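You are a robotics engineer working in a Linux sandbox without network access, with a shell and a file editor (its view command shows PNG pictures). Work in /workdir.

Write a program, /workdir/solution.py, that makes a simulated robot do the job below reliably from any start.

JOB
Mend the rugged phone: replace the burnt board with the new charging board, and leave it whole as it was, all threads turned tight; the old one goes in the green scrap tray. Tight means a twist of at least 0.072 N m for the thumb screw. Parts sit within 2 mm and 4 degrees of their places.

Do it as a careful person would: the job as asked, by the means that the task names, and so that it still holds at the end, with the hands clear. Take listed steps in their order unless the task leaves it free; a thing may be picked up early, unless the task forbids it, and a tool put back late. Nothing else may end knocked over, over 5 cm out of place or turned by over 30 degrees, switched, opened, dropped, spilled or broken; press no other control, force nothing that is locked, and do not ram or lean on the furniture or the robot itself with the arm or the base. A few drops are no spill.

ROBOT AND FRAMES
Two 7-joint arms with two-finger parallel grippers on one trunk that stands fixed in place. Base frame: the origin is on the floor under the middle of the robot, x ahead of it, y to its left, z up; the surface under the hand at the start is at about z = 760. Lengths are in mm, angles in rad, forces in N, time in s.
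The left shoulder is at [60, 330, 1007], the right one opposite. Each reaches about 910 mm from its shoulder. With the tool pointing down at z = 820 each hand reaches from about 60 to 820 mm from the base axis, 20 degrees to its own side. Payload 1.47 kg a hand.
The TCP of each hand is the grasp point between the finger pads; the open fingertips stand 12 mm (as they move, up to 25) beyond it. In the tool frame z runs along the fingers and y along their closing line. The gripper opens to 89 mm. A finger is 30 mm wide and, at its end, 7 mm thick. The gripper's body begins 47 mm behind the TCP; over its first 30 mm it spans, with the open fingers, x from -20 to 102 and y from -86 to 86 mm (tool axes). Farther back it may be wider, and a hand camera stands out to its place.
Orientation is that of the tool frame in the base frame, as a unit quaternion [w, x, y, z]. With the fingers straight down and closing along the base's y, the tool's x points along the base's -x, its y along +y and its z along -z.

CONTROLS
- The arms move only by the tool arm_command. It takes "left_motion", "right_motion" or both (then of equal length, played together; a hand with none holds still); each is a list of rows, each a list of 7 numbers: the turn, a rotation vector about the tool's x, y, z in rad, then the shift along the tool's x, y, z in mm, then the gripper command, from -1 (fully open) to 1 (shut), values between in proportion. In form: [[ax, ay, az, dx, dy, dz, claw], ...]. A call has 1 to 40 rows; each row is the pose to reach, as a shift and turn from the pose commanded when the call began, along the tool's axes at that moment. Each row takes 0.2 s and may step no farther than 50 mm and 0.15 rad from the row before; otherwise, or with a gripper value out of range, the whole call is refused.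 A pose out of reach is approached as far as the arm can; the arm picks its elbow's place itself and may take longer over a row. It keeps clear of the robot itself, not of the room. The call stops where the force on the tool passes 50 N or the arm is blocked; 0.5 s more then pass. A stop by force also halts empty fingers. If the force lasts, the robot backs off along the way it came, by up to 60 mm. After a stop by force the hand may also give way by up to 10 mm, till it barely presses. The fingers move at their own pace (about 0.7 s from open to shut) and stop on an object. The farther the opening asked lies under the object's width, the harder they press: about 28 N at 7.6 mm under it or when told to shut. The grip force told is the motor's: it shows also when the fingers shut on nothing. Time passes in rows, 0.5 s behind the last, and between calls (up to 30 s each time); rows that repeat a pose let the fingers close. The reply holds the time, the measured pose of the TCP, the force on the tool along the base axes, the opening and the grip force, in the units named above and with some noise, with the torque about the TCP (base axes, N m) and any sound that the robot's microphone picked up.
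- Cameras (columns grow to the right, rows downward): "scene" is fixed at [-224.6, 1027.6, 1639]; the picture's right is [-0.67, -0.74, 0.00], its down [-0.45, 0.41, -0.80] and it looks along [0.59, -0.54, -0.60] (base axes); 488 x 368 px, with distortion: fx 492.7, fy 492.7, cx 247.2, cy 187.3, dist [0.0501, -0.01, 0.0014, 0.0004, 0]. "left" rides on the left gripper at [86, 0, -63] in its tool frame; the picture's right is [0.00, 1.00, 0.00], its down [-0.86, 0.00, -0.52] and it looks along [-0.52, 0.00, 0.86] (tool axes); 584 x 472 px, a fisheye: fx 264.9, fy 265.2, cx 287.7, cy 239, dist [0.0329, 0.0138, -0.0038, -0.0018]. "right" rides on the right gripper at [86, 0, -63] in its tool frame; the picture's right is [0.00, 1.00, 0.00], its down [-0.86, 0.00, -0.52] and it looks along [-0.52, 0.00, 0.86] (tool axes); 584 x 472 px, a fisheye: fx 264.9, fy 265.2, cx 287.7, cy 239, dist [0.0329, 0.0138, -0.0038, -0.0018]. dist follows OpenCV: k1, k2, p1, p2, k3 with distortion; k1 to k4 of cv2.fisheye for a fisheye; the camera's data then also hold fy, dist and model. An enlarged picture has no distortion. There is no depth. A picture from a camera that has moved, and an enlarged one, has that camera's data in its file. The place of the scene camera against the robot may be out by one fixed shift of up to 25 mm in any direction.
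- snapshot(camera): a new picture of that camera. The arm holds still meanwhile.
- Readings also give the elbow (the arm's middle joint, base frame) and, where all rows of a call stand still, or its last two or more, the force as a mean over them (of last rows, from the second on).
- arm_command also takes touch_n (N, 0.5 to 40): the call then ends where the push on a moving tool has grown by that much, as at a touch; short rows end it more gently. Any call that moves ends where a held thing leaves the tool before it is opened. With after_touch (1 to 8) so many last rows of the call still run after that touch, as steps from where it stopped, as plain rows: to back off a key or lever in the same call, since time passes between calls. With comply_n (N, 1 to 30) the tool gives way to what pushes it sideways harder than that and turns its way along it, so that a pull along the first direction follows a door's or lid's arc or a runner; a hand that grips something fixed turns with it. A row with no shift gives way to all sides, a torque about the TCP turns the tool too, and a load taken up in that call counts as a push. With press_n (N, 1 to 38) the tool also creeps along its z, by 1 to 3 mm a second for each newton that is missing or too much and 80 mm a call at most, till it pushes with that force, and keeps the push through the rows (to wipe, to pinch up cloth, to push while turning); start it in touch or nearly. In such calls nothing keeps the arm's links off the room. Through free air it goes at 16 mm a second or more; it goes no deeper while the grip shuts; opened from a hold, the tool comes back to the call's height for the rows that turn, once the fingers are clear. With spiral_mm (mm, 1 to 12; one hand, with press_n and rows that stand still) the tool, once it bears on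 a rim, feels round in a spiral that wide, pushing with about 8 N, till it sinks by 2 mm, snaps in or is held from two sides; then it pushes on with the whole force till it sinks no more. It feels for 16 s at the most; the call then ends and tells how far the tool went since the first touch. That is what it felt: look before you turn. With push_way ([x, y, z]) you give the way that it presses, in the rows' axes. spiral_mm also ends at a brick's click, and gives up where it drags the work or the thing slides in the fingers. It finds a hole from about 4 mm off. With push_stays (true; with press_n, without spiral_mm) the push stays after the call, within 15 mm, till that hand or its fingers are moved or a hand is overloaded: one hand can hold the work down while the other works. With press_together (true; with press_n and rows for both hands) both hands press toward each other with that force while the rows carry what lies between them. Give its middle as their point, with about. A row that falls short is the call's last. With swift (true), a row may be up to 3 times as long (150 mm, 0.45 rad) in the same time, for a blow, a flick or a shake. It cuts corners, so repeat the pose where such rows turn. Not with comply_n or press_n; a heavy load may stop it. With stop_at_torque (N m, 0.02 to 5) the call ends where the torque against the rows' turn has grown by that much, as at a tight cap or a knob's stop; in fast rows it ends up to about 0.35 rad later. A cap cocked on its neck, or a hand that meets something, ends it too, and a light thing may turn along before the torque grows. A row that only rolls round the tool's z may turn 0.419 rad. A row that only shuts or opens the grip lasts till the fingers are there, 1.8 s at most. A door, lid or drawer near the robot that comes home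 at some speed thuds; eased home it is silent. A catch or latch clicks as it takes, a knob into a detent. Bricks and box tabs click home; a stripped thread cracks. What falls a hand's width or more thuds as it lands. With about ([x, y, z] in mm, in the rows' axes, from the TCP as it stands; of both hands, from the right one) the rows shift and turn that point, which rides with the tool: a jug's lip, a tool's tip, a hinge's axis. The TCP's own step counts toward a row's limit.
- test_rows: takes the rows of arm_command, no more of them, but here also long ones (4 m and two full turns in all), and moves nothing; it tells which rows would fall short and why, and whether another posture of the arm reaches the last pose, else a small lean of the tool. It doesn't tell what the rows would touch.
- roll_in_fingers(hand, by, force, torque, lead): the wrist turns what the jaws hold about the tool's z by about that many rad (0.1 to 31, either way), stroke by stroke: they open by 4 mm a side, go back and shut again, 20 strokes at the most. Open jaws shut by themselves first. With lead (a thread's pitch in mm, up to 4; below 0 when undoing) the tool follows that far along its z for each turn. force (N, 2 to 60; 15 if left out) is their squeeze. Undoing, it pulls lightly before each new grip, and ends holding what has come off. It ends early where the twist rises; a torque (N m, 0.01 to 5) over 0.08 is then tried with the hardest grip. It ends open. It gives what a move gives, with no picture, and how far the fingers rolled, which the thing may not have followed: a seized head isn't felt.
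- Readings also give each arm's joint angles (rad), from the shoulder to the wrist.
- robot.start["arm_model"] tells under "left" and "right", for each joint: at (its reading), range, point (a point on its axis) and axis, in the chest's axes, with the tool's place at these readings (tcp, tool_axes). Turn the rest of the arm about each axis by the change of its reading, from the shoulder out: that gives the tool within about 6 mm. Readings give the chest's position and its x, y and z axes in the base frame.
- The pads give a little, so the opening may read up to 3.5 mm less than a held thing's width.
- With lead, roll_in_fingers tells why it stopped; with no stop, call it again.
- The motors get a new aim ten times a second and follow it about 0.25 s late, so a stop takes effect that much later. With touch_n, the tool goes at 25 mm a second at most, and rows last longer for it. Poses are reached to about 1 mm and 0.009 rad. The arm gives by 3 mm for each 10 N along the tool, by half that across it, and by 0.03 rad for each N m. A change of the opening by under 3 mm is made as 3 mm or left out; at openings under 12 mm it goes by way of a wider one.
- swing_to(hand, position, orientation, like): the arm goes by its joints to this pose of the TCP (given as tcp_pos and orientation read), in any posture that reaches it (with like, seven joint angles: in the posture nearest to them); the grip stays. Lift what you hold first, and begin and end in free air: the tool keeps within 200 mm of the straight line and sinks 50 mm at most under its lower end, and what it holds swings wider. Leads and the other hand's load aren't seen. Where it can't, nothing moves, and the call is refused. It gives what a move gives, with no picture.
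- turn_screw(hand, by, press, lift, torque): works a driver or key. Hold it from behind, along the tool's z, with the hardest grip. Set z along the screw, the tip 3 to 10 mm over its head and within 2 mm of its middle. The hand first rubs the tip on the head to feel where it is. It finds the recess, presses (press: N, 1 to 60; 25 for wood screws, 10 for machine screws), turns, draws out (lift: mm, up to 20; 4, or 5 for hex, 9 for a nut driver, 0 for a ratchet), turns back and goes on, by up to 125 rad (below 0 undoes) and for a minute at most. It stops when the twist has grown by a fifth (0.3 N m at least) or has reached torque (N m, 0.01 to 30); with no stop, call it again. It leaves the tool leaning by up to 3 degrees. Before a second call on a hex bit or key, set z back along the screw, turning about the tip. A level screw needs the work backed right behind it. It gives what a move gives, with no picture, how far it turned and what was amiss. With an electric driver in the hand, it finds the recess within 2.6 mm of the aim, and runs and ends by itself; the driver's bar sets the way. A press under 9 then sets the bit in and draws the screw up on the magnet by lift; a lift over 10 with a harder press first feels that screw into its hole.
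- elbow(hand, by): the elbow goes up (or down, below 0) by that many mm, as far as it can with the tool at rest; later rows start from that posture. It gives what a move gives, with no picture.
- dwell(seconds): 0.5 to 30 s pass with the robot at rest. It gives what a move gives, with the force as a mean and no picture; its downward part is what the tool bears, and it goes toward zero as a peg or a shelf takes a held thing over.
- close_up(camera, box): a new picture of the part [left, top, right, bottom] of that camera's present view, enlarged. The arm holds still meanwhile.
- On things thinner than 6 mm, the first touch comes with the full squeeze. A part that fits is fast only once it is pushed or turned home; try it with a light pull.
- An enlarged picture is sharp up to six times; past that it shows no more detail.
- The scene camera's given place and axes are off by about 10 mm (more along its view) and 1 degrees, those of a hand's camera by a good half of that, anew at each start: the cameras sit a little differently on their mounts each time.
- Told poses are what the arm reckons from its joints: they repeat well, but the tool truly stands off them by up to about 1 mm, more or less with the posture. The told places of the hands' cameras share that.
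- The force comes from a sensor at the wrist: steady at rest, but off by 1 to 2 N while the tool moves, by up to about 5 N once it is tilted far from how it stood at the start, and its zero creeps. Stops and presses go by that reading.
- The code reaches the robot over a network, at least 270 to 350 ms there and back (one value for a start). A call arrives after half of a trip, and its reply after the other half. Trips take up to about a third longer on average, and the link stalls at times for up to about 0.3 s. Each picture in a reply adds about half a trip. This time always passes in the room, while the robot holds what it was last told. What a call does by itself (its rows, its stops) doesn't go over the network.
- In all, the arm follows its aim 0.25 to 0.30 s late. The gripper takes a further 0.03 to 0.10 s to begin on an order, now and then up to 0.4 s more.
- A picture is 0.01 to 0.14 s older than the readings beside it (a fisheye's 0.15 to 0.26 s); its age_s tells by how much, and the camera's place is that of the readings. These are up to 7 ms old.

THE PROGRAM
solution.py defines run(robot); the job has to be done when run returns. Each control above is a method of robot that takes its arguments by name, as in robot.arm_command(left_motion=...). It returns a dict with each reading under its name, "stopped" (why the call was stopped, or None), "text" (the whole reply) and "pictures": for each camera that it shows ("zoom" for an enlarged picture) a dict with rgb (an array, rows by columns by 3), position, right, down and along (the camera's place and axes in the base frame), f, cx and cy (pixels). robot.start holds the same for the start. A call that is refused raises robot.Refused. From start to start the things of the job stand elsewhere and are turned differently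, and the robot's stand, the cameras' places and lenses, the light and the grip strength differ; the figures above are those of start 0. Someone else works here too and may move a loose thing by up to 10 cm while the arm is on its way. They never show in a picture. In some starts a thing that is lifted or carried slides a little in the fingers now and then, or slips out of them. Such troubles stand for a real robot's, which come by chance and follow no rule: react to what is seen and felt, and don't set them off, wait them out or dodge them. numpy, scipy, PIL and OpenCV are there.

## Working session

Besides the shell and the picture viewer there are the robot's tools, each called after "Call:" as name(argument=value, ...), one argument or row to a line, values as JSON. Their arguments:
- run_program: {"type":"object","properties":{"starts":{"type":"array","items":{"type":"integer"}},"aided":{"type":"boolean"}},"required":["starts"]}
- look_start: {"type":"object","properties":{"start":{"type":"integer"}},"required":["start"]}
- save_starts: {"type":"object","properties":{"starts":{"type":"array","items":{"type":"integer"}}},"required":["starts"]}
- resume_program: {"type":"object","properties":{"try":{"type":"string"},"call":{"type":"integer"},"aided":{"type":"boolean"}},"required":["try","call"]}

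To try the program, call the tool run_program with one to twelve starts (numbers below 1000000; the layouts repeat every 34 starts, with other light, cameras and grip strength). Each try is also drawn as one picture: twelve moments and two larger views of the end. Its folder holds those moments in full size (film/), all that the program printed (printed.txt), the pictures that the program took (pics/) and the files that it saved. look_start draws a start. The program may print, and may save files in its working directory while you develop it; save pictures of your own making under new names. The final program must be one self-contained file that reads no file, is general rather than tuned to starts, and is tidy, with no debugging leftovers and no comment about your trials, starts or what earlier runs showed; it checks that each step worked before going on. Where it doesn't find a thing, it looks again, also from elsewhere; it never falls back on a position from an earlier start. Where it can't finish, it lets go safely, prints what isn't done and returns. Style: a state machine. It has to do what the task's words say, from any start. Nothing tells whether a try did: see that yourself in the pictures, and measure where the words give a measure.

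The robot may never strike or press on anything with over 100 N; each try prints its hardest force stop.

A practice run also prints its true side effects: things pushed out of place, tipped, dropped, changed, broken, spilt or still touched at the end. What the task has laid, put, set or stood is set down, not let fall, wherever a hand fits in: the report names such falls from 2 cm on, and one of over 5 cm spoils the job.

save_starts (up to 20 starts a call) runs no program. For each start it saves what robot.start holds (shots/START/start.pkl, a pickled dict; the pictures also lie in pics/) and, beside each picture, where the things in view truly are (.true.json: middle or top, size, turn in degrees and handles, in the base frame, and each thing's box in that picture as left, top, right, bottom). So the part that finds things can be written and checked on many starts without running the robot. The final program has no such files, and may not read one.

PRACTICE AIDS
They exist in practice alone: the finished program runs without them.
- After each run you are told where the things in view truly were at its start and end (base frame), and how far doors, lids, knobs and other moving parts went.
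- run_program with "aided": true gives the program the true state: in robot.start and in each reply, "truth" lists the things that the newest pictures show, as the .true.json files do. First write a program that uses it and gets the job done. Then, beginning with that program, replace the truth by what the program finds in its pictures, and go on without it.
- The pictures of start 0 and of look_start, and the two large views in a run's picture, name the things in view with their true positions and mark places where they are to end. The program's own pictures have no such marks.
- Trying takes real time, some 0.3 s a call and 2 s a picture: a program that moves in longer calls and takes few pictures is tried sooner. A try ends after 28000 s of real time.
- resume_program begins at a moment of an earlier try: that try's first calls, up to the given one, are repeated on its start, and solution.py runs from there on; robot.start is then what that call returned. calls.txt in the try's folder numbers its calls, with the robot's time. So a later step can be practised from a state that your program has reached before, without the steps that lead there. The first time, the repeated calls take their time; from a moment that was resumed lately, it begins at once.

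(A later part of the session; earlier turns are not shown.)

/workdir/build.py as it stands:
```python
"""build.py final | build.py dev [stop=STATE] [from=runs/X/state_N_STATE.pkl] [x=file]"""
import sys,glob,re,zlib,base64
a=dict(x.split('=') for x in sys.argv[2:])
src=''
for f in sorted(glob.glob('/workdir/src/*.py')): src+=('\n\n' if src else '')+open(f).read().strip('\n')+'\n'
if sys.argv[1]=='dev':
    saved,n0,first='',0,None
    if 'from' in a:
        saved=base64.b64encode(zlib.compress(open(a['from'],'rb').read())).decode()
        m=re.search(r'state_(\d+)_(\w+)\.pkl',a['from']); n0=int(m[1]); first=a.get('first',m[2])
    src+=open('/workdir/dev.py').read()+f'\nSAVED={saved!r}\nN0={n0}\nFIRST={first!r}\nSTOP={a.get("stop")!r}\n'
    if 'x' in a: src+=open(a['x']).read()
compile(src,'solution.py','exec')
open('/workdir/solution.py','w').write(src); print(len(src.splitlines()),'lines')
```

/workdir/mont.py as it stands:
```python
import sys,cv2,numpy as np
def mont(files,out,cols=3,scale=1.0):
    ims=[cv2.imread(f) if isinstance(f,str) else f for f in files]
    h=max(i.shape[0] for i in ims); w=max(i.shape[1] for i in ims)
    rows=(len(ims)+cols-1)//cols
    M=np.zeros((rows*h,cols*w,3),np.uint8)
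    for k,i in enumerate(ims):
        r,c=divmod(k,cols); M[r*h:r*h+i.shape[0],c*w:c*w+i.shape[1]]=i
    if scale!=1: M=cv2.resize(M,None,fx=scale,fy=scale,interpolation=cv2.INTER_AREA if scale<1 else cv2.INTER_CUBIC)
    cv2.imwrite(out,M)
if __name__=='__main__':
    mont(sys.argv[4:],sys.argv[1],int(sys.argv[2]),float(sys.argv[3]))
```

```bash
cd /workdir; grep -v 'TRUE\|fit' runs/011_start0/log.txt | cut -c1-215 | head -110
```

```text
  #34 t84 r 10r[ -0.     0.    -0.   217.32 242.27 200.1   -0.24]  -> [561.5, -183.6, 840.9] F[0.0, 0.3, 0.1] Mz 0.00 w54.8/0 j7 -0.71  
  #35 close_up [224, 180, 342, 298]
depth 1.5 [ 561.54 -181.95  786.95]
  #36 t86 r 1r[-0.    0.   -0.01  1.72  0.1  43.95 -0.24]  -> [561.7, -181.0, 796.8] F[-0.1, -0.4, 0.1] Mz 0.00 w54.8/0 j7 -0.68  
  #37 t88 r 5r[ 0.    0.    0.   -0.94 -0.2   9.85 -0.24] {'touch_n': 4} -> [561.2, -183.1, 787.2] F[-0.1, 0.0, 0.3] Mz 0.00 w54.8/0 j7 -0.67  
  #38 t89 r 1r[ 0.    0.    0.    1.15  0.35  0.25 -0.24]  -> [561.7, -181.7, 787.6] F[-0.1, 0.0, 0.3] Mz 0.00 w54.8/0 j7 -0.68  
  #39 t90 r 1r[0.   0.   0.   0.   0.   0.   0.19]  -> [562.2, -181.0, 790.4] F[-1.0, 0.0, 5.6] Mz -0.01 w35.9/0 j7 -0.68  
  #40 t92 r 1r[ 0.    0.    0.    0.    0.    0.   -0.24]  -> [562.0, -181.1, 790.5] F[-0.1, 0.0, 0.0] Mz -0.01 w54.8/0 j7 -0.68  
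  #41 t93 r 1r[  0.     0.     0.     0.06  -0.06 -10.    -0.24]  -> [561.8, -181.4, 797.0] F[0.0, 0.1, 0.1] Mz -0.01 w54.8/0 j7 -0.68  
depth 2.5 [ 561.54 -181.95  785.95]
  #42 t95 r 1r[-0.01 -0.01  0.   -0.55 -0.26  1.05 -0.24]  -> [561.5, -180.5, 795.7] F[0.0, 0.0, 0.0] Mz -0.01 w54.8/0 j7 -0.67  
  #43 t97 r 5r[ 0.    0.    0.   -1.43  0.01  9.75 -0.24] {'touch_n': 4} -> [561.5, -182.0, 786.4] F[0.1, 0.1, 0.0] Mz 0.00 w54.8/0 j7 -0.67  
  #44 t98 r 1r[ 0.    0.    0.    0.05  0.04  0.45 -0.24]  -> [561.4, -182.2, 785.5] F[-0.1, 0.0, 0.1] Mz 0.00 w54.8/0 j7 -0.67  
  #45 t100 r 1r[0.   0.   0.   0.   0.   0.   0.19]  -> [561.4, -182.1, 785.6] F[0.1, 0.1, 0.4] Mz 0.00 w48.1/28 j7 -0.67  
  #46 t101 r 1r[ 0.    0.    0.    0.    0.    0.   -0.24]  -> [561.4, -182.1, 785.6] F[0.1, 0.0, 0.1] Mz 0.00 w54.8/0 j7 -0.67  
  #47 t102 r 1r[  0.     0.     0.    -0.01   0.01 -10.    -0.24]  -> [561.5, -182.2, 795.5] F[-0.1, 0.1, -0.1] Mz -0.01 w54.8/0 j7 -0.68  
depth 3.3 [ 561.54 -181.95  785.15]
  #48 t103 r 1r[ 0.    0.    0.    0.25  0.04  0.35 -0.24]  -> [561.6, -182.3, 795.6] F[-0.1, 0.1, 0.1] Mz -0.01 w54.8/0 j7 -0.68  
  #49 t106 r 6r[ 0.    0.    0.    0.37 -0.07 10.45 -0.24] {'touch_n': 4} -> [561.7, -181.9, 784.3] F[-0.1, 0.0, 0.1] Mz 0.00 w54.8/0 j7 -0.67  
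  #50 t107 r 1r[-0.01  0.    0.   -0.05 -0.17 -0.85 -0.24]  -> [561.4, -181.9, 785.8] F[-0.1, 0.1, 0.2] Mz -0.01 w54.8/0 j7 -0.67  
  #51 t108 r 1r[0.   0.   0.   0.   0.   0.   0.19]  -> [561.4, -181.9, 785.7] F[-0.1, 0.1, 0.2] Mz 0.00 w48.1/28 j7 -0.67  
  #52 t109 r 1r[ 0.    0.    0.    0.    0.    0.   -0.24]  -> [561.4, -182.0, 785.7] F[-0.1, 0.0, 0.2] Mz -0.01 w54.8/0 j7 -0.67  
  #53 t110 r 1r[  0.     0.     0.    -0.01   0.01 -10.    -0.24]  -> [561.4, -182.3, 795.3] F[-0.1, -0.2, 0.1] Mz -0.01 w54.8/0 j7 -0.67  
depth 4.2 [ 561.54 -181.95  784.25]
  #54 t112 r 1r[ 0.    0.    0.    0.35  0.14  1.05 -0.24]  -> [562.0, -181.1, 795.2] F[-0.2, 0.1, 0.1] Mz 0.00 w54.8/0 j7 -0.67  
  #55 t114 r 6r[ 0.    0.    0.   -0.83 -0.49 10.95 -0.24] {'touch_n': 4} -> [561.2, -182.1, 783.3] F[0.1, 0.1, 0.2] Mz 0.00 w54.8/0 j7 -0.67  
  #56 t115 r 1r[-0.   -0.    0.    0.15  0.33 -0.95 -0.24]  -> [561.0, -182.1, 784.8] F[-0.2, 0.1, 0.0] Mz 0.00 w54.8/0 j7 -0.66  
  #57 t116 r 1r[0.   0.   0.   0.   0.   0.   0.19]  -> [561.1, -182.2, 784.7] F[-0.2, -0.1, 0.1] Mz 0.00 w48.1/28 j7 -0.66  
  #58 t118 r 1r[ 0.    0.    0.    0.    0.    0.   -0.24]  -> [561.1, -182.1, 784.7] F[-0.1, 0.0, 0.0] Mz 0.00 w54.8/0 j7 -0.66  
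  #59 t119 r 1r[  0.     0.     0.    -0.01   0.04 -10.    -0.24]  -> [561.0, -182.3, 794.7] F[-0.2, 0.0, 0.2] Mz 0.00 w54.8/0 j7 -0.67  
  #60 t120 r 1r[ 0.    0.    0.    0.36  0.5   9.55 -0.24]  -> [561.8, -181.5, 785.1] F[-0.1, -0.1, 0.3] Mz -0.01 w55.1/0 j7 -0.67  
  #61 t122 r 7r[ 0.    0.    0.   -0.03  0.03  8.   -0.24] {'touch_n': 3} -> [562.1, -181.6, 782.4] F[-0.6, 0.0, 0.9] Mz -0.02 w54.8/0 j7 -0.67 stopped in row 6 (right hand): F was asked; the commanded pose now lies
  #62 t124 r 3r[  0.     0.     0.     0.14  -0.14 -50.    -0.24]  -> [561.6, -181.7, 832.2] F[0.0, 0.0, 0.1] Mz -0.01 w54.8/0 j7 -0.71  
STATE UNSCREW after call 62
  #63 t126 r 6r[ -0.    -0.01  -0.44 180.26 -18.16 -41.73   0.32]  -> [541.7, -1.9, 873.5] F[0.1, 0.0, 0.1] Mz -0.01 w30.0/0 j7 -0.89  
  #64 close_up [132, 51, 435, 355]
  #65 t129 r 2r[-0.    0.   -0.01 77.13 -0.4  28.62  0.48]  -> [508.6, 66.7, 844.8] F[-0.1, 0.0, 0.2] Mz -0.01 w23.2/0 j7 -0.77  
  #66 t132 r 6r[ 0.   -0.    0.    0.82 -0.36 22.3   0.48] {'touch_n': 4} -> [507.1, 67.4, 822.7] F[-0.3, 0.0, 0.0] Mz 0.00 w23.2/0 j7 -0.76  
  #67 t134 r 10r[0.   0.   3.48 0.   0.   0.   0.48]  -> [507.4, 68.1, 822.7] F[-0.2, -0.1, -0.2] Mz 0.00 w23.2/0 j7 2.71  
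  #68 t136 r 1r[ 0.    0.   -0.    0.84 -0.51  0.2   0.48]  -> [508.2, 67.4, 822.7] F[-0.1, 0.0, 0.1] Mz 0.00 w23.2/0 j7 2.70  
  #69 t140 r 15r[ 0.    0.   -5.42  0.    0.   -0.6   0.89]  -> [507.6, 66.9, 823.2] F[-0.7, 0.2, 0.0] Mz 0.00 w14.3/24 j7 -2.60  
  #70 t144 r 14r[0.   0.   5.32 0.   0.   0.   0.48]  -> [508.1, 66.9, 822.5] F[-0.3, 0.0, 0.1] Mz 0.00 w22.7/0 j7 2.61  
  #71 t145 r 1r[ 0.    0.   -0.   -0.44  0.01 -0.6   0.48]  -> [507.4, 67.9, 823.9] F[-0.2, 0.1, 0.1] Mz 0.00 w22.7/0 j7 2.61  
  #72 t149 r 14r[ 0.    0.   -5.33  0.    0.   -0.59  0.89]  -> [507.7, 68.1, 824.5] F[-0.4, -0.7, 0.2] Mz 0.01 w14.0/26 j7 -2.60  
  #73 t153 r 14r[0.   0.   5.32 0.   0.   0.   0.48]  -> [508.1, 67.8, 824.8] F[-0.3, 0.0, 0.1] Mz -0.01 w23.2/0 j7 2.60  
  #74 t154 r 1r[-0.   -0.   -0.    0.43  0.21  1.1   0.48]  -> [507.3, 66.9, 823.5] F[-0.5, -0.1, 0.1] Mz 0.00 w23.2/0 j7 2.60  
  #75 t158 r 14r[ 0.    0.   -5.32  0.    0.   -0.59  0.89]  -> [507.7, 66.9, 824.1] F[-0.5, -0.3, 0.0] Mz 0.01 w14.3/24 j7 -2.60  
  #76 t162 r 14r[0.   0.   5.32 0.   0.   0.   0.48]  -> [507.2, 67.4, 824.1] F[-0.2, -0.2, 0.1] Mz 0.00 w22.7/0 j7 2.61  
  #77 t163 r 1r[ 0.   -0.    0.    0.25 -0.77 -0.19  0.48]  -> [508.7, 66.7, 824.1] F[-0.3, 0.0, 0.1] Mz 0.00 w22.7/0 j7 2.61  
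  #78 t167 r 14r[ 0.    0.   -5.33  0.    0.   -0.59  0.89]  -> [508.0, 66.9, 824.5] F[-0.4, -0.5, 0.1] Mz 0.01 w14.0/26 j7 -2.61  
  #79 t172 r 14r[0.   0.   5.33 0.   0.   0.   0.48]  -> [507.7, 67.3, 825.3] F[-0.3, 0.0, 0.3] Mz 0.01 w23.2/0 j7 2.61  
  #80 t176 r 15r[ 0.    0.   -5.33  0.    0.   -0.59  0.89]  -> [508.0, 66.8, 825.0] F[-0.3, -0.1, 0.2] Mz 0.01 w14.3/24 j7 -2.62  
  #81 t180 r 15r[0.   0.   5.34 0.   0.   0.   0.48]  -> [508.6, 66.4, 825.6] F[-0.1, -0.1, 0.1] Mz 0.00 w23.2/0 j7 2.62  
  #82 t181 r 1r[-0.    0.    0.   -1.03  0.38  0.12  0.48]  -> [507.5, 67.7, 824.7] F[0.0, 0.1, 0.1] Mz 0.00 w23.2/0 j7 2.62  
  #83 t185 r 15r[ 0.    0.   -5.34  0.    0.   -0.59  0.89]  -> [507.4, 68.3, 826.1] F[0.5, -0.1, 0.4] Mz 0.00 w14.0/25 j7 -2.61  
  #84 t187 r 1r[0.   0.   0.   0.   0.   0.   0.48]  -> [507.4, 68.3, 826.1] F[-0.2, 0.1, 0.2] Mz -0.01 w23.2/0 j7 -2.61  
  #85 t188 r 2r[  0.     0.     0.    -0.08   0.07 -24.     0.48]  -> [507.5, 68.2, 850.0] F[-0.3, 0.0, 0.2] Mz 0.00 w23.2/0 j7 -2.61  
  #86 t193 r 21r[ 0.01 -0.01  2.93 -0.01  0.01 -2.33  0.32]  -> [507.8, 68.2, 852.3] F[-0.3, 0.1, 0.2] Mz 0.00 w30.0/0 j7 0.27  
  #87 t198 r 21r[ 0.01 -0.01  2.93 -0.01  0.01 -2.33  0.32]  -> [508.4, 66.9, 855.2] F[0.0, 0.1, 0.4] Mz 0.00 w30.0/0 j7 3.06  
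  #88 t200 r 21r[ -0.     0.01  -2.09  32.66 -31.3  -11.99   0.32]  -> [507.8, 65.9, 855.2] F[-0.2, 0.0, 0.2] Mz 0.00 w30.0/0 j7 3.07  
  #89 t203 r 13r[-0.    0.   -1.81  7.87 31.76 -8.25  0.32]  -> [474.7, 67.5, 863.1] F[-0.4, 0.1, 0.2] Mz 0.00 w30.0/0 j7 1.40  
SETBACK Setback the right hand did not get there (out of reach)
STATE UNSCREW after call 89
  #90 t207 r 15r[ -0.01  -0.    -2.06  69.68  66.48 -12.72   0.32]  -> [542.3, -1.7, 875.0] F[-0.3, 0.1, 0.2] Mz -0.01 w30.0/0 j7 -0.78  
  #91 close_up [131, 52, 432, 353]
  #92 t209 r 2r[  0.     0.     0.   -76.35  -1.33  30.67   0.48]  -> [573.4, -70.7, 844.6] F[-0.5, 0.5, 0.3] Mz 0.00 w23.2/0 j7 -0.88  
  #93 t211 r 6r[ 0.   -0.    0.   -0.78  0.84 22.1   0.48] {'touch_n': 4} -> [575.4, -71.9, 822.2] F[-0.2, 0.0, 0.2] Mz 0.00 w23.2/0 j7 -0.88  
  #94 t214 r 10r[0.   0.   3.6  0.   0.   0.   0.48]  -> [575.3, -71.5, 822.5] F[-0.3, 0.1, 0.1] Mz 0.00 w23.2/0 j7 2.63  
  #95 t215 r 1r[ 0.01 -0.    0.   -0.5   0.73  0.    0.48]  -> [574.5, -71.4, 822.7] F[-0.4, 0.1, 0.4] Mz 0.00 w23.2/0 j7 2.64  
  #96 t220 r 15r[ 0.    0.   -5.36  0.    0.   -0.6   0.89]  -> [574.9, -71.8, 823.2] F[-0.9, 0.0, 0.3] Mz 0.00 w14.3/24 j7 -2.62  
  #97 t224 r 15r[0.   0.   5.34 0.   0.   0.   0.48]  -> [574.8, -71.4, 822.6] F[-0.4, -0.3, 0.3] Mz -0.01 w22.7/0 j7 2.62  
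  #98 t225 r 1r[ 0.   -0.    0.   -0.42  0.22 -0.5   0.48]  -> [574.2, -71.0, 823.8] F[-0.4, -0.1, 0.3] Mz -0.01 w22.7/0 j7 2.62  
  #99 t229 r 15r[ 0.    0.   -5.34  0.    0.   -0.6   0.89]  -> [574.7, -70.9, 824.5] F[-0.5, -0.1, 0.4] Mz 0.00 w14.3/25 j7 -2.62  
  #100 t233 r 15r[0.   0.   5.34 0.   0.   0.   0.48]  -> [574.8, -71.2, 824.3] F[-0.4, -0.2, 0.1] Mz -0.01 w22.7/0 j7 2.62  
  #101 t235 r 1r[-0.   -0.   -0.   -0.22  0.22  0.61  0.48]  -> [574.5, -71.0, 824.3] F[-0.2, -0.1, 0.2] Mz 0.00 w22.7/0 j7 2.61  
  #102 t238 r 14r[ 0.    0.   -5.33  0.    0.   -0.59  0.89]  -> [574.6, -70.9, 824.7] F[0.5, -0.6, 0.3] Mz 0.01 w14.3/26 j7 -2.61  
  #103 t243 r 15r[0.   0.   5.33 0.   0.   0.   0.48]  -> [574.3, -71.1, 824.7] F[-0.2, -0.3, 0.2] Mz -0.01 w23.2/0 j7 2.62  
  #104 t247 r 15r[ 0.    0.   -5.34  0.    0.   -0.6   0.89]  -> [574.7, -70.7, 825.3] F[0.3, -0.5, 0.2] Mz 0.01 w14.3/24 j7 -2.62  
  #105 t251 r 15r[0.   0.   5.34 0.   0.   0.   0.48]  -> [574.6, -70.9, 824.9] F[-0.3, -0.1, 0.3] Mz 0.00 w22.7/0 j7 2.62  
  #106 t255 r 15r[ 0.    0.   -5.34  0.    0.   -0.6   0.89]  -> [574.5, -70.9, 825.8] F[-0.2, 0.0, 0.3] Mz -0.01 w14.0/25 j7 -2.63  
  #107 t259 r 15r[0.   0.   5.35 0.   0.   0.   0.48]  -> [574.2, -71.1, 825.2] F[-0.4, 0.1, 0.3] Mz 0.00 w23.2/0 j7 2.63  
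  #108 t263 r 15r[ 0.    0.   -5.35  0.    0.   -0.6   0.89]  -> [573.9, -71.1, 825.9] F[-0.2, 0.0, 0.5] Mz 0.00 w14.3/24 j7 -2.63  
  #109 t265 r 1r[0.   0.   0.   0.   0.   0.   0.48]  -> [574.1, -70.9, 826.2] F[-0.5, 0.1, 0.3] Mz 0.00 w22.7/0 j7 -2.62  
  #110 t266 r 2r[  0.     0.     0.    -0.02   0.05 -24.     0.48]  -> [574.0, -70.0, 850.5] F[-0.4, -0.2, 0.4] Mz -0.01 w22.7/0 j7 -2.63  
STATE SHELL_OFF after call 110
  #111 t272 r 21r[-0.   -0.01  2.93  0.    0.01 -2.1   0.32]  -> [574.2, -70.9, 852.5] F[-0.4, -0.1, 0.3] Mz 0.00 w30.0/0 j7 0.27  
  #112 t277 r 21r[-0.   -0.01  2.93  0.    0.01 -2.1   0.32]  -> [574.4, -70.7, 854.5] F[0.0, -0.3, 0.5] Mz -0.01 w30.0/0 j7 3.07  
  #113 t278 r 21r[  0.     0.01  -2.05 -23.85  33.86 -10.78   0.32]  -> [574.3, -72.0, 855.3] F[-0.6, 0.1, 0.3] Mz 0.00 w30.0/0 j7 3.06  
  #114 t282 r 15r[  0.     0.    -2.05 -15.97 -30.54  -8.91   0.32]  -> [607.1, -82.9, 863.2] F[-0.7, 0.3, 0.4] Mz -0.01 w30.0/0 j7 1.17  
SETBACK Setback the right hand did not get there (out of reach)
STATE SHELL_OFF after call 114
  #115 t287 r 17r[ -0.01  -0.    -2.32 -87.13 -58.18 -10.23   0.32]  -> [540.4, -1.2, 874.4] F[-0.8, 0.2, 0.3] Mz 0.00 w30.0/0 j7 -0.83  
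  #116 close_up [133, 54, 433, 355]
  #117 t288 r 1r[ 0.   -0.   -0.   -0.51  0.19 15.85  0.32]  -> [541.1, -1.6, 859.2] F[-0.4, 0.2, 0.4] Mz 0.00 w30.0/0 j7 -0.83  
  #118 t291 r 4r[-0.    0.    0.    0.22 -0.16 31.65  0.32] {'touch_n': 6} -> [541.3, -2.0, 827.1] F[-0.4, 0.0, 0.5] Mz 0.00 w30.0/0 j7 -0.81  
  #119 t292 r 4r[-0.    0.   -0.01  0.65 -0.2   4.55  0.32] {'touch_n': 4} -> [541.2, -1.6, 822.6] F[-0.2, 0.0, 0.5] Mz 0.00 w30.0/0 j7 -0.81  
  #120 t294 r 1r[0.   0.   0.   0.   0.   0.   0.91]  -> [541.1, -1.6, 822.5] F[-0.3, 0.0, 0.6] Mz 0.00 w15.9/28 j7 -0.81  
  #121 t296 r 5r[  0.     0.     0.     0.01   0.05 -12.     0.91]  -> [540.6, -1.6, 835.4] F[-0.5, -0.1, 0.4] Mz 0.00 w11.1/3 j7 -0.81  
  #122 t297 r 13r[  -0.      0.01    0.45 -263.91 -181.18  -47.47    0.91]  -> [540.4, -1.2, 837.2] F[-0.5, -0.1, 0.4] Mz 0.00 w4.1/0 j7 -0.81 stopped in row 1 (right hand): the held thing left the tool; the command
SETBACK Setback the back shell slipped out of the fingers
STATE SHELL_OFF after call 122
  #123 t298 r 2r[  0.    -0.     0.     0.21   0.02 -52.05   0.32]  -> [540.3, -1.1, 889.2] F[-0.6, 0.1, 0.4] Mz 0.00 w30.0/0 j7 -0.84  
  #124 close_up [131, 53, 432, 354]
  #125 close_up [106, 0, 456, 350]
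  #126 close_up [146, 59, 420, 333]
  #127 t302 r 1r[ 0.01 -0.    0.01  7.    0.46 30.57  0.32]  -> [537.9, 5.5, 858.3] F[-0.4, 0.0, 0.4] Mz 0.01 w30.0/0 j7 -0.81  
  #128 t304 r 4r[-0.    0.   -0.    0.18 -0.03 30.66  0.32] {'touch_n': 6} -> [537.2, 6.3, 827.5] F[-0.3, 0.0, 0.6] Mz 0.00 w30.0/0 j7 -0.79  
  #129 t305 r 4r[-0.    0.   -0.   -0.95  0.2   4.86  0.32] {'touch_n': 4} -> [537.8, 4.6, 822.7] F[-0.5, 0.0, 0.3] Mz 0.00 w30.0/0 j7 -0.80  
  #130 t307 r 1r[0.   0.   0.   0.   0.   0.   0.91]  -> [537.7, 4.7, 822.7] F[-0.5, 0.0, 0.3] Mz 0.00 w15.9/28 j7 -0.80  
  #131 t309 r 5r[  0.     0.     0.     0.05  -0.01 -12.     0.91]  -> [538.1, 4.5, 835.0] F[-0.5, 0.0, -2.7] Mz 0.00 w15.9/28 j7 -0.81  
```

```bash
cd /workdir && grep -n 'TRUE\|^  #\(6[5-9]\|7\|8[0-6]\|9[3-9]\|10\|11\|12[0-3]\|13[01]\)' runs/011_start0/log.txt | cut -c1-100 | grep -B1 TRUE | grep -v '^--' | sed -n '8,75p'; echo; grep -i 'TRUE\|spin\|roll' runs/006_start0/printed.txt | cut -c1-150 | head -50; grep -i 'TRUE\|roll' runs/005_start0/printed.txt | cut -c1-220| head -20
```

```text
9:      TRUE scrap tray [490.0, 213.0, 772.0] -95.0 0
10:      TRUE rugged phone leaflet [631.0, 590.0, 893.0] -85.0 0
11:      TRUE battery charger [840.0, -490.0, 787.0] -93.0 0
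20:      TRUE charging board [560.0, -182.0, 763.0] -90.0 0
22:      TRUE charging board [561.0, -182.0, 763.0] -90.0 0
29:      TRUE charging board [561.0, -181.0, 763.0] -90.0 0
37:      TRUE charging board [561.0, -181.0, 763.0] -89.0 0
45:      TRUE charging board [561.0, -182.0, 763.0] -89.0 0
53:      TRUE spare part tray [675.0, 243.0, 767.0] -82.0 0
61:  #69 t140 r 15r[ 0.    0.   -5.42  0.    0.   -0.6   0.89]  -> [507.6, 66.9, 823.2] F[-0.7, 0.2,
62:      TRUE thumb screw [507.0, 67.0, 798.0] -114.0 0
65:  #72 t149 r 14r[ 0.    0.   -5.33  0.    0.   -0.59  0.89]  -> [507.7, 68.1, 824.5] F[-0.4, -0.7
66:      TRUE thumb screw [507.0, 67.0, 798.0] -168.0 0
67:      TRUE thumb screw [574.0, -71.0, 797.0] -64.0 0
70:  #75 t158 r 14r[ 0.    0.   -5.32  0.    0.   -0.59  0.89]  -> [507.7, 66.9, 824.1] F[-0.5, -0.3
71:      TRUE thumb screw [508.0, 67.0, 799.0] 136.0 0
72:      TRUE thumb screw [575.0, -72.0, 797.0] -64.0 0
75:  #78 t167 r 14r[ 0.    0.   -5.33  0.    0.   -0.59  0.89]  -> [508.0, 66.9, 824.5] F[-0.4, -0.5
76:      TRUE thumb screw [508.0, 67.0, 799.0] 81.0 0
78:  #80 t176 r 15r[ 0.    0.   -5.33  0.    0.   -0.59  0.89]  -> [508.0, 66.8, 825.0] F[-0.3, -0.1
79:      TRUE thumb screw [508.0, 67.0, 800.0] 26.0 0
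80:      TRUE thumb screw [575.0, -71.0, 797.0] -64.0 0
83:  #83 t185 r 15r[ 0.    0.   -5.34  0.    0.   -0.59  0.89]  -> [507.4, 68.3, 826.1] F[0.5, -0.1,
84:      TRUE thumb screw [507.0, 68.0, 800.0] -29.0 0
85:      TRUE thumb screw [574.0, -71.0, 797.0] -64.0 0
102:  #96 t220 r 15r[ 0.    0.   -5.36  0.    0.   -0.6   0.89]  -> [574.9, -71.8, 823.2] F[-0.9, 0.
103:      TRUE thumb screw [507.0, 67.0, 800.0] -29.0 0
104:      TRUE thumb screw [575.0, -71.0, 798.0] -117.0 0
107:  #99 t229 r 15r[ 0.    0.   -5.34  0.    0.   -0.6   0.89]  -> [574.7, -70.9, 824.5] F[-0.5, -0
108:      TRUE thumb screw [507.0, 68.0, 800.0] -29.0 0
109:      TRUE thumb screw [574.0, -71.0, 798.0] -172.0 0
112:  #102 t238 r 14r[ 0.    0.   -5.33  0.    0.   -0.59  0.89]  -> [574.6, -70.9, 824.7] F[0.5, -0
113:      TRUE thumb screw [574.0, -71.0, 799.0] 134.0 0
115:  #104 t247 r 15r[ 0.    0.   -5.34  0.    0.   -0.6   0.89]  -> [574.7, -70.7, 825.3] F[0.3, -0
116:      TRUE thumb screw [574.0, -71.0, 799.0] 80.0 0
117:  #105 t251 r 15r[0.   0.   5.34 0.   0.   0.   0.48]  -> [574.6, -70.9, 824.9] F[-0.3, -0.1, 0.
118:      TRUE thumb screw [574.0, -71.0, 799.0] 79.0 0
119:  #106 t255 r 15r[ 0.    0.   -5.34  0.    0.   -0.6   0.89]  -> [574.5, -70.9, 825.8] F[-0.2, 0
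120:      TRUE thumb screw [574.0, -71.0, 800.0] 26.0 0
122:  #108 t263 r 15r[ 0.    0.   -5.35  0.    0.   -0.6   0.89]  -> [573.9, -71.1, 825.9] F[-0.2, 0
123:      TRUE thumb screw [574.0, -71.0, 801.0] -28.0 0
124:  #109 t265 r 1r[0.   0.   0.   0.   0.   0.   0.48]  -> [574.1, -70.9, 826.2] F[-0.5, 0.1, 0.3]
125:      TRUE thumb screw [574.0, -71.0, 800.0] -27.0 0
141:  #120 t294 r 1r[0.   0.   0.   0.   0.   0.   0.91]  -> [541.1, -1.6, 822.5] F[-0.3, 0.0, 0.6] 
142:      TRUE back shell [541.0, -1.0, 794.0] -64.0 0
143:  #121 t296 r 5r[  0.     0.     0.     0.01   0.05 -12.     0.91]  -> [540.6, -1.6, 835.4] F[-0
144:      TRUE back shell [541.0, -2.0, 794.0] -64.0 0
145:      TRUE thumb screw [576.0, -71.0, 800.0] -31.0 26
146:  #122 t297 r 13r[  -0.      0.01    0.45 -263.91 -181.18  -47.47    0.91]  -> [540.4, -1.2, 837
147:      TRUE thumb screw [576.0, -70.0, 800.0] -31.0 26
161:  #130 t307 r 1r[0.   0.   0.   0.   0.   0.   0.91]  -> [537.7, 4.7, 822.7] F[-0.5, 0.0, 0.3] M
162:      TRUE thumb screw [577.0, -70.0, 800.0] -31.0 26
163:  #131 t309 r 5r[  0.     0.     0.     0.05  -0.01 -12.     0.91]  -> [538.1, 4.5, 835.0] F[-0.
164:      TRUE rugged phone [542.0, -2.0, 792.0] -64.0 0
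165:      TRUE back shell [541.0, -2.0, 806.0] -64.0 0
166:      TRUE thumb screw [508.0, 68.0, 809.0] -29.0 0
167:      TRUE thumb screw [575.0, -71.0, 809.0] -28.0 0
169:      TRUE rugged phone [494.0, -325.0, 838.0] -90.0 1
170:      TRUE back shell [493.0, -325.0, 853.0] -90.0 1
171:      TRUE thumb screw [494.0, -249.0, 857.0] -55.0 1
172:      TRUE thumb screw [494.0, -403.0, 855.0] -54.0 1
173:      TRUE battery clip [872.0, -492.0, 813.0] None None
175:      TRUE rugged phone [494.0, -326.0, 838.0] -90.0 1
176:      TRUE back shell [494.0, -326.0, 853.0] -90.0 1
180:      TRUE rugged phone [493.0, -325.0, 771.0] -90.0 0
181:      TRUE back shell [493.0, -325.0, 783.0] -90.0 0
182:      TRUE thumb screw [493.0, -248.0, 788.0] -55.0 0
183:      TRUE thumb screw [493.0, -402.0, 788.0] -53.0 0

spin 4.64 right t 6.0 [574.6, -71.4, 849.8] F [-0.2, -0.1, 0.0] M [0.01, -0.02, 0.0] w 23.5 0.0 stop: None {}
spin -5.60 right t 11.4 [575.0, -71.2, 823.1] F [1.2, -1.2, 2.6] M [-0.06, -0.07, -0.01] w 14.3 21.2 stop: None {}
spin 5.60 right t 15.5 [575.2, -71.0, 822.5] F [-0.1, 0.0, 0.0] M [0.0, -0.01, 0.0] w 23.2 0.0 stop: None {}
spin -5.60 right t 20.7 [574.4, -71.2, 822.4] F [0.3, -0.3, 0.2] M [-0.02, 0.0, -0.01] w 14.3 25.1 stop: None {}
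spin 5.60 right t 24.9 [574.7, -70.6, 822.6] F [-0.1, 0.1, 0.1] M [-0.02, -0.01, 0.0] w 23.2 0.0 stop: None {}
spin -5.60 right t 30.1 [575.3, -71.3, 823.9] F [0.5, -0.2, 3.5] M [0.0, 0.09, -0.01] w 14.0 24.1 stop: None {}
spin 5.60 right t 34.2 [574.9, -71.3, 822.9] F [0.0, 0.0, 0.0] M [0.0, -0.01, 0.0] w 23.2 0.1 stop: None {}
spin -5.60 right t 39.7 [574.6, -71.3, 824.7] F [0.3, 1.0, 2.9] M [-0.01, -0.08, -0.01] w 14.3 22.9 stop: None {}
spin 5.60 right t 43.8 [575.0, -70.7, 823.6] F [0.0, 0.1, 0.0] M [-0.01, -0.01, 0.01] w 22.7 0.0 stop: None {}
spin -5.60 right t 49.1 [575.1, -71.2, 824.6] F [0.1, 0.3, 1.0] M [-0.02, -0.06, 0.01] w 14.3 25.2 stop: None {}
   TRUE thumb screw [507.0, 67.0, 797.0] [14.0, 14.0, 16.0] -64.0 0 [789.0, 805.0]
   TRUE thumb screw [575.0, -71.0, 800.0] [14.0, 14.0, 16.0] 99.0 0 [792.0, 808.0]
   TRUE back shell [541.0, -2.0, 794.0] [172.0, 76.0, 26.0] -64.0 0 [781.0, 807.0]
spin 5.60 right t 53.8 [575.2, -71.5, 824.3] F [-0.2, 0.0, -0.1] M [0.0, -0.04, 0.0] w 23.2 0.1 stop: None {}
spin -5.60 right t 59.0 [574.7, -70.8, 825.3] F [-0.1, 0.2, 0.7] M [0.0, -0.01, 0.01] w 14.3 25.0 stop: None {}
   TRUE thumb screw [507.0, 67.0, 797.0] [14.0, 14.0, 16.0] -64.0 0 [789.0, 805.0]
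   TRUE thumb screw [575.0, -71.0, 800.0] [14.0, 14.0, 16.0] 60.0 0 [793.0, 808.0]
   TRUE back shell [541.0, -2.0, 794.0] [172.0, 76.0, 26.0] -64.0 0 [781.0, 807.0]
   TRUE thumb screw [507.0, 67.0, 797.0] [14.0, 14.0, 16.0] -64.0 0 [789.0, 805.0]
   TRUE thumb screw [575.0, -71.0, 805.0] [14.0, 14.0, 16.0] 60.0 0 [797.0, 812.0]
   TRUE back shell [541.0, -2.0, 794.0] [172.0, 76.0, 26.0] -64.0 0 [781.0, 807.0]
   TRUE thumb screw [507.0, 67.0, 797.0] [14.0, 14.0, 16.0] -64.0 0 [789.0, 805.0]
   TRUE thumb screw [575.0, -71.0, 800.0] [14.0, 14.0, 16.0] 61.0 0 [793.0, 808.0]
   TRUE back shell [541.0, -2.0, 794.0] [172.0, 76.0, 26.0] -64.0 0 [781.0, 807.0]
spin 5.28 right t 72.2 [507.9, 67.7, 850.0] F [-0.1, 0.2, 0.0] M [-0.03, -0.02, 0.0] w 24.0 0.0 stop: None {}
spin -5.60 right t 77.7 [507.9, 67.3, 822.8] F [-0.2, -0.2, 2.6] M [0.06, -0.02, 0.01] w 14.3 23.7 stop: None {}
spin 5.60 right t 81.8 [507.6, 67.2, 822.4] F [-0.1, 0.0, 0.0] M [-0.01, -0.03, 0.0] w 22.7 0.0 stop: None {}
spin -5.60 right t 87.1 [507.4, 67.5, 822.9] F [0.2, 0.0, 0.4] M [0.01, -0.03, -0.01] w 14.0 25.1 stop: None {}
spin 5.60 right t 91.3 [507.6, 67.4, 822.4] F [-0.2, 0.2, 0.0] M [-0.03, -0.03, 0.0] w 23.2 0.0 stop: None {}
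spin -5.60 right t 96.5 [507.6, 67.2, 823.8] F [-0.5, -0.2, 3.2] M [-0.06, -0.05, -0.01] w 14.3 23.7 stop: None {}
spin 5.60 right t 100.6 [508.0, 66.8, 823.2] F [0.0, 0.0, 0.0] M [-0.02, -0.02, 0.0] w 22.7 0.0 stop: None {}
spin -5.60 right t 106.0 [507.9, 67.3, 824.5] F [-0.8, -0.4, 3.3] M [-0.12, -0.08, -0.02] w 14.3 25.6 stop: None {}
spin 5.60 right t 110.3 [507.1, 67.3, 823.5] F [-0.3, 0.1, 0.2] M [-0.01, -0.03, 0.0] w 23.2 0.1 stop: None {}
spin -5.60 right t 115.5 [507.0, 67.3, 825.5] F [-0.5, -0.5, 3.4] M [-0.01, -0.01, -0.02] w 14.3 24.6 stop: None {}
   TRUE thumb screw [508.0, 67.0, 800.0] [14.0, 14.0, 16.0] 102.0 0 [792.0, 808.0]
   TRUE thumb screw [575.0, -71.0, 800.0] [14.0, 14.0, 16.0] 60.0 0 [793.0, 808.0]
   TRUE back shell [541.0, -2.0, 794.0] [172.0, 76.0, 26.0] -64.0 0 [781.0, 807.0]
spin 5.60 right t 120.2 [507.4, 67.4, 824.4] F [-0.2, 0.0, 0.1] M [-0.01, -0.05, 0.0] w 23.2 0.1 stop: None {}
spin -5.60 right t 125.4 [507.4, 67.3, 825.5] F [-0.2, 0.4, 0.8] M [-0.01, -0.01, -0.01] w 14.0 24.2 stop: None {}
   TRUE thumb screw [508.0, 67.0, 800.0] [14.0, 14.0, 16.0] 63.0 0 [793.0, 808.0]
   TRUE thumb screw [575.0, -71.0, 800.0] [14.0, 14.0, 16.0] 60.0 0 [793.0, 808.0]
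   TRUE back shell [541.0, -2.0, 794.0] [172.0, 76.0, 26.0] -64.0 0 [781.0, 807.0]
   TRUE thumb screw [508.0, 67.0, 804.0] [14.0, 14.0, 16.0] 63.0 0 [796.0, 812.0]
   TRUE thumb screw [575.0, -71.0, 800.0] [14.0, 14.0, 16.0] 60.0 0 [793.0, 808.0]
   TRUE back shell [541.0, -2.0, 794.0] [172.0, 76.0, 26.0] -64.0 0 [781.0, 807.0]
   TRUE thumb screw [508.0, 67.0, 800.0] [14.0, 14.0, 16.0] 63.0 0 [793.0, 808.0]
   TRUE thumb screw [575.0, -71.0, 800.0] [14.0, 14.0, 16.0] 60.0 0 [793.0, 808.0]
   TRUE back shell [541.0, -2.0, 794.0] [172.0, 76.0, 26.0] -64.0 0 [781.0, 807.0]
   TRUE thumb screw [508.0, 67.0, 800.0] [14.0, 14.0, 16.0] 63.0 0 [793.0, 808.0]
   TRUE thumb screw [575.0, -71.0, 800.0] [14.0, 14.0, 16.0] 60.0 0 [793.0, 808.0]
    {'stopped': None, 'fingers rolled': -10.001, 'strokes': 5}
roll right t 170.4 [574.8, -71.3, 824.0] F [-0.3, -0.2, 0.1] M [0.02, -0.05, 0.0] w 21.9 0.1 stop: None {}
   TRUE thumb screw [507.0, 67.0, 797.0] [14.0, 14.0, 16.0] -64.0 0 [789.0, 805.0]
   TRUE thumb screw [574.0, -71.0, 799.0] [14.0, 14.0, 16.0] 116.0 0 [792.0, 807.0]
    {'stopped': 'it has come off its thread and is still held', 'fingers rolled': -7.679, 'strokes': 3}
roll right t 202.6 [575.1, -71.7, 830.8] F [-0.2, 0.0, 0.1] M [-0.01, -0.05, 0.0] w 14.0 27.9 stop: it has come off its thread and is still held {}
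   TRUE thumb screw [507.0, 67.0, 797.0] [14.0, 14.0, 16.0] -64.0 0 [789.0, 805.0]
   TRUE thumb screw [575.0, -72.0, 805.0] [14.0, 14.0, 16.0] -163.0 0 [798.0, 813.0]
```

```bash
cd /workdir && wc -l src/*.py dev.py build.py vlib.py
```

```text
   16 src/00_head.py
  153 src/10_vision.py
  167 src/20_match.py
   75 src/30_parts.py
  152 src/40_hand.py
   80 src/50_bench.py
  516 src/60_job.py
  102 dev.py
   14 build.py
   22 vlib.py
 1297 total
```

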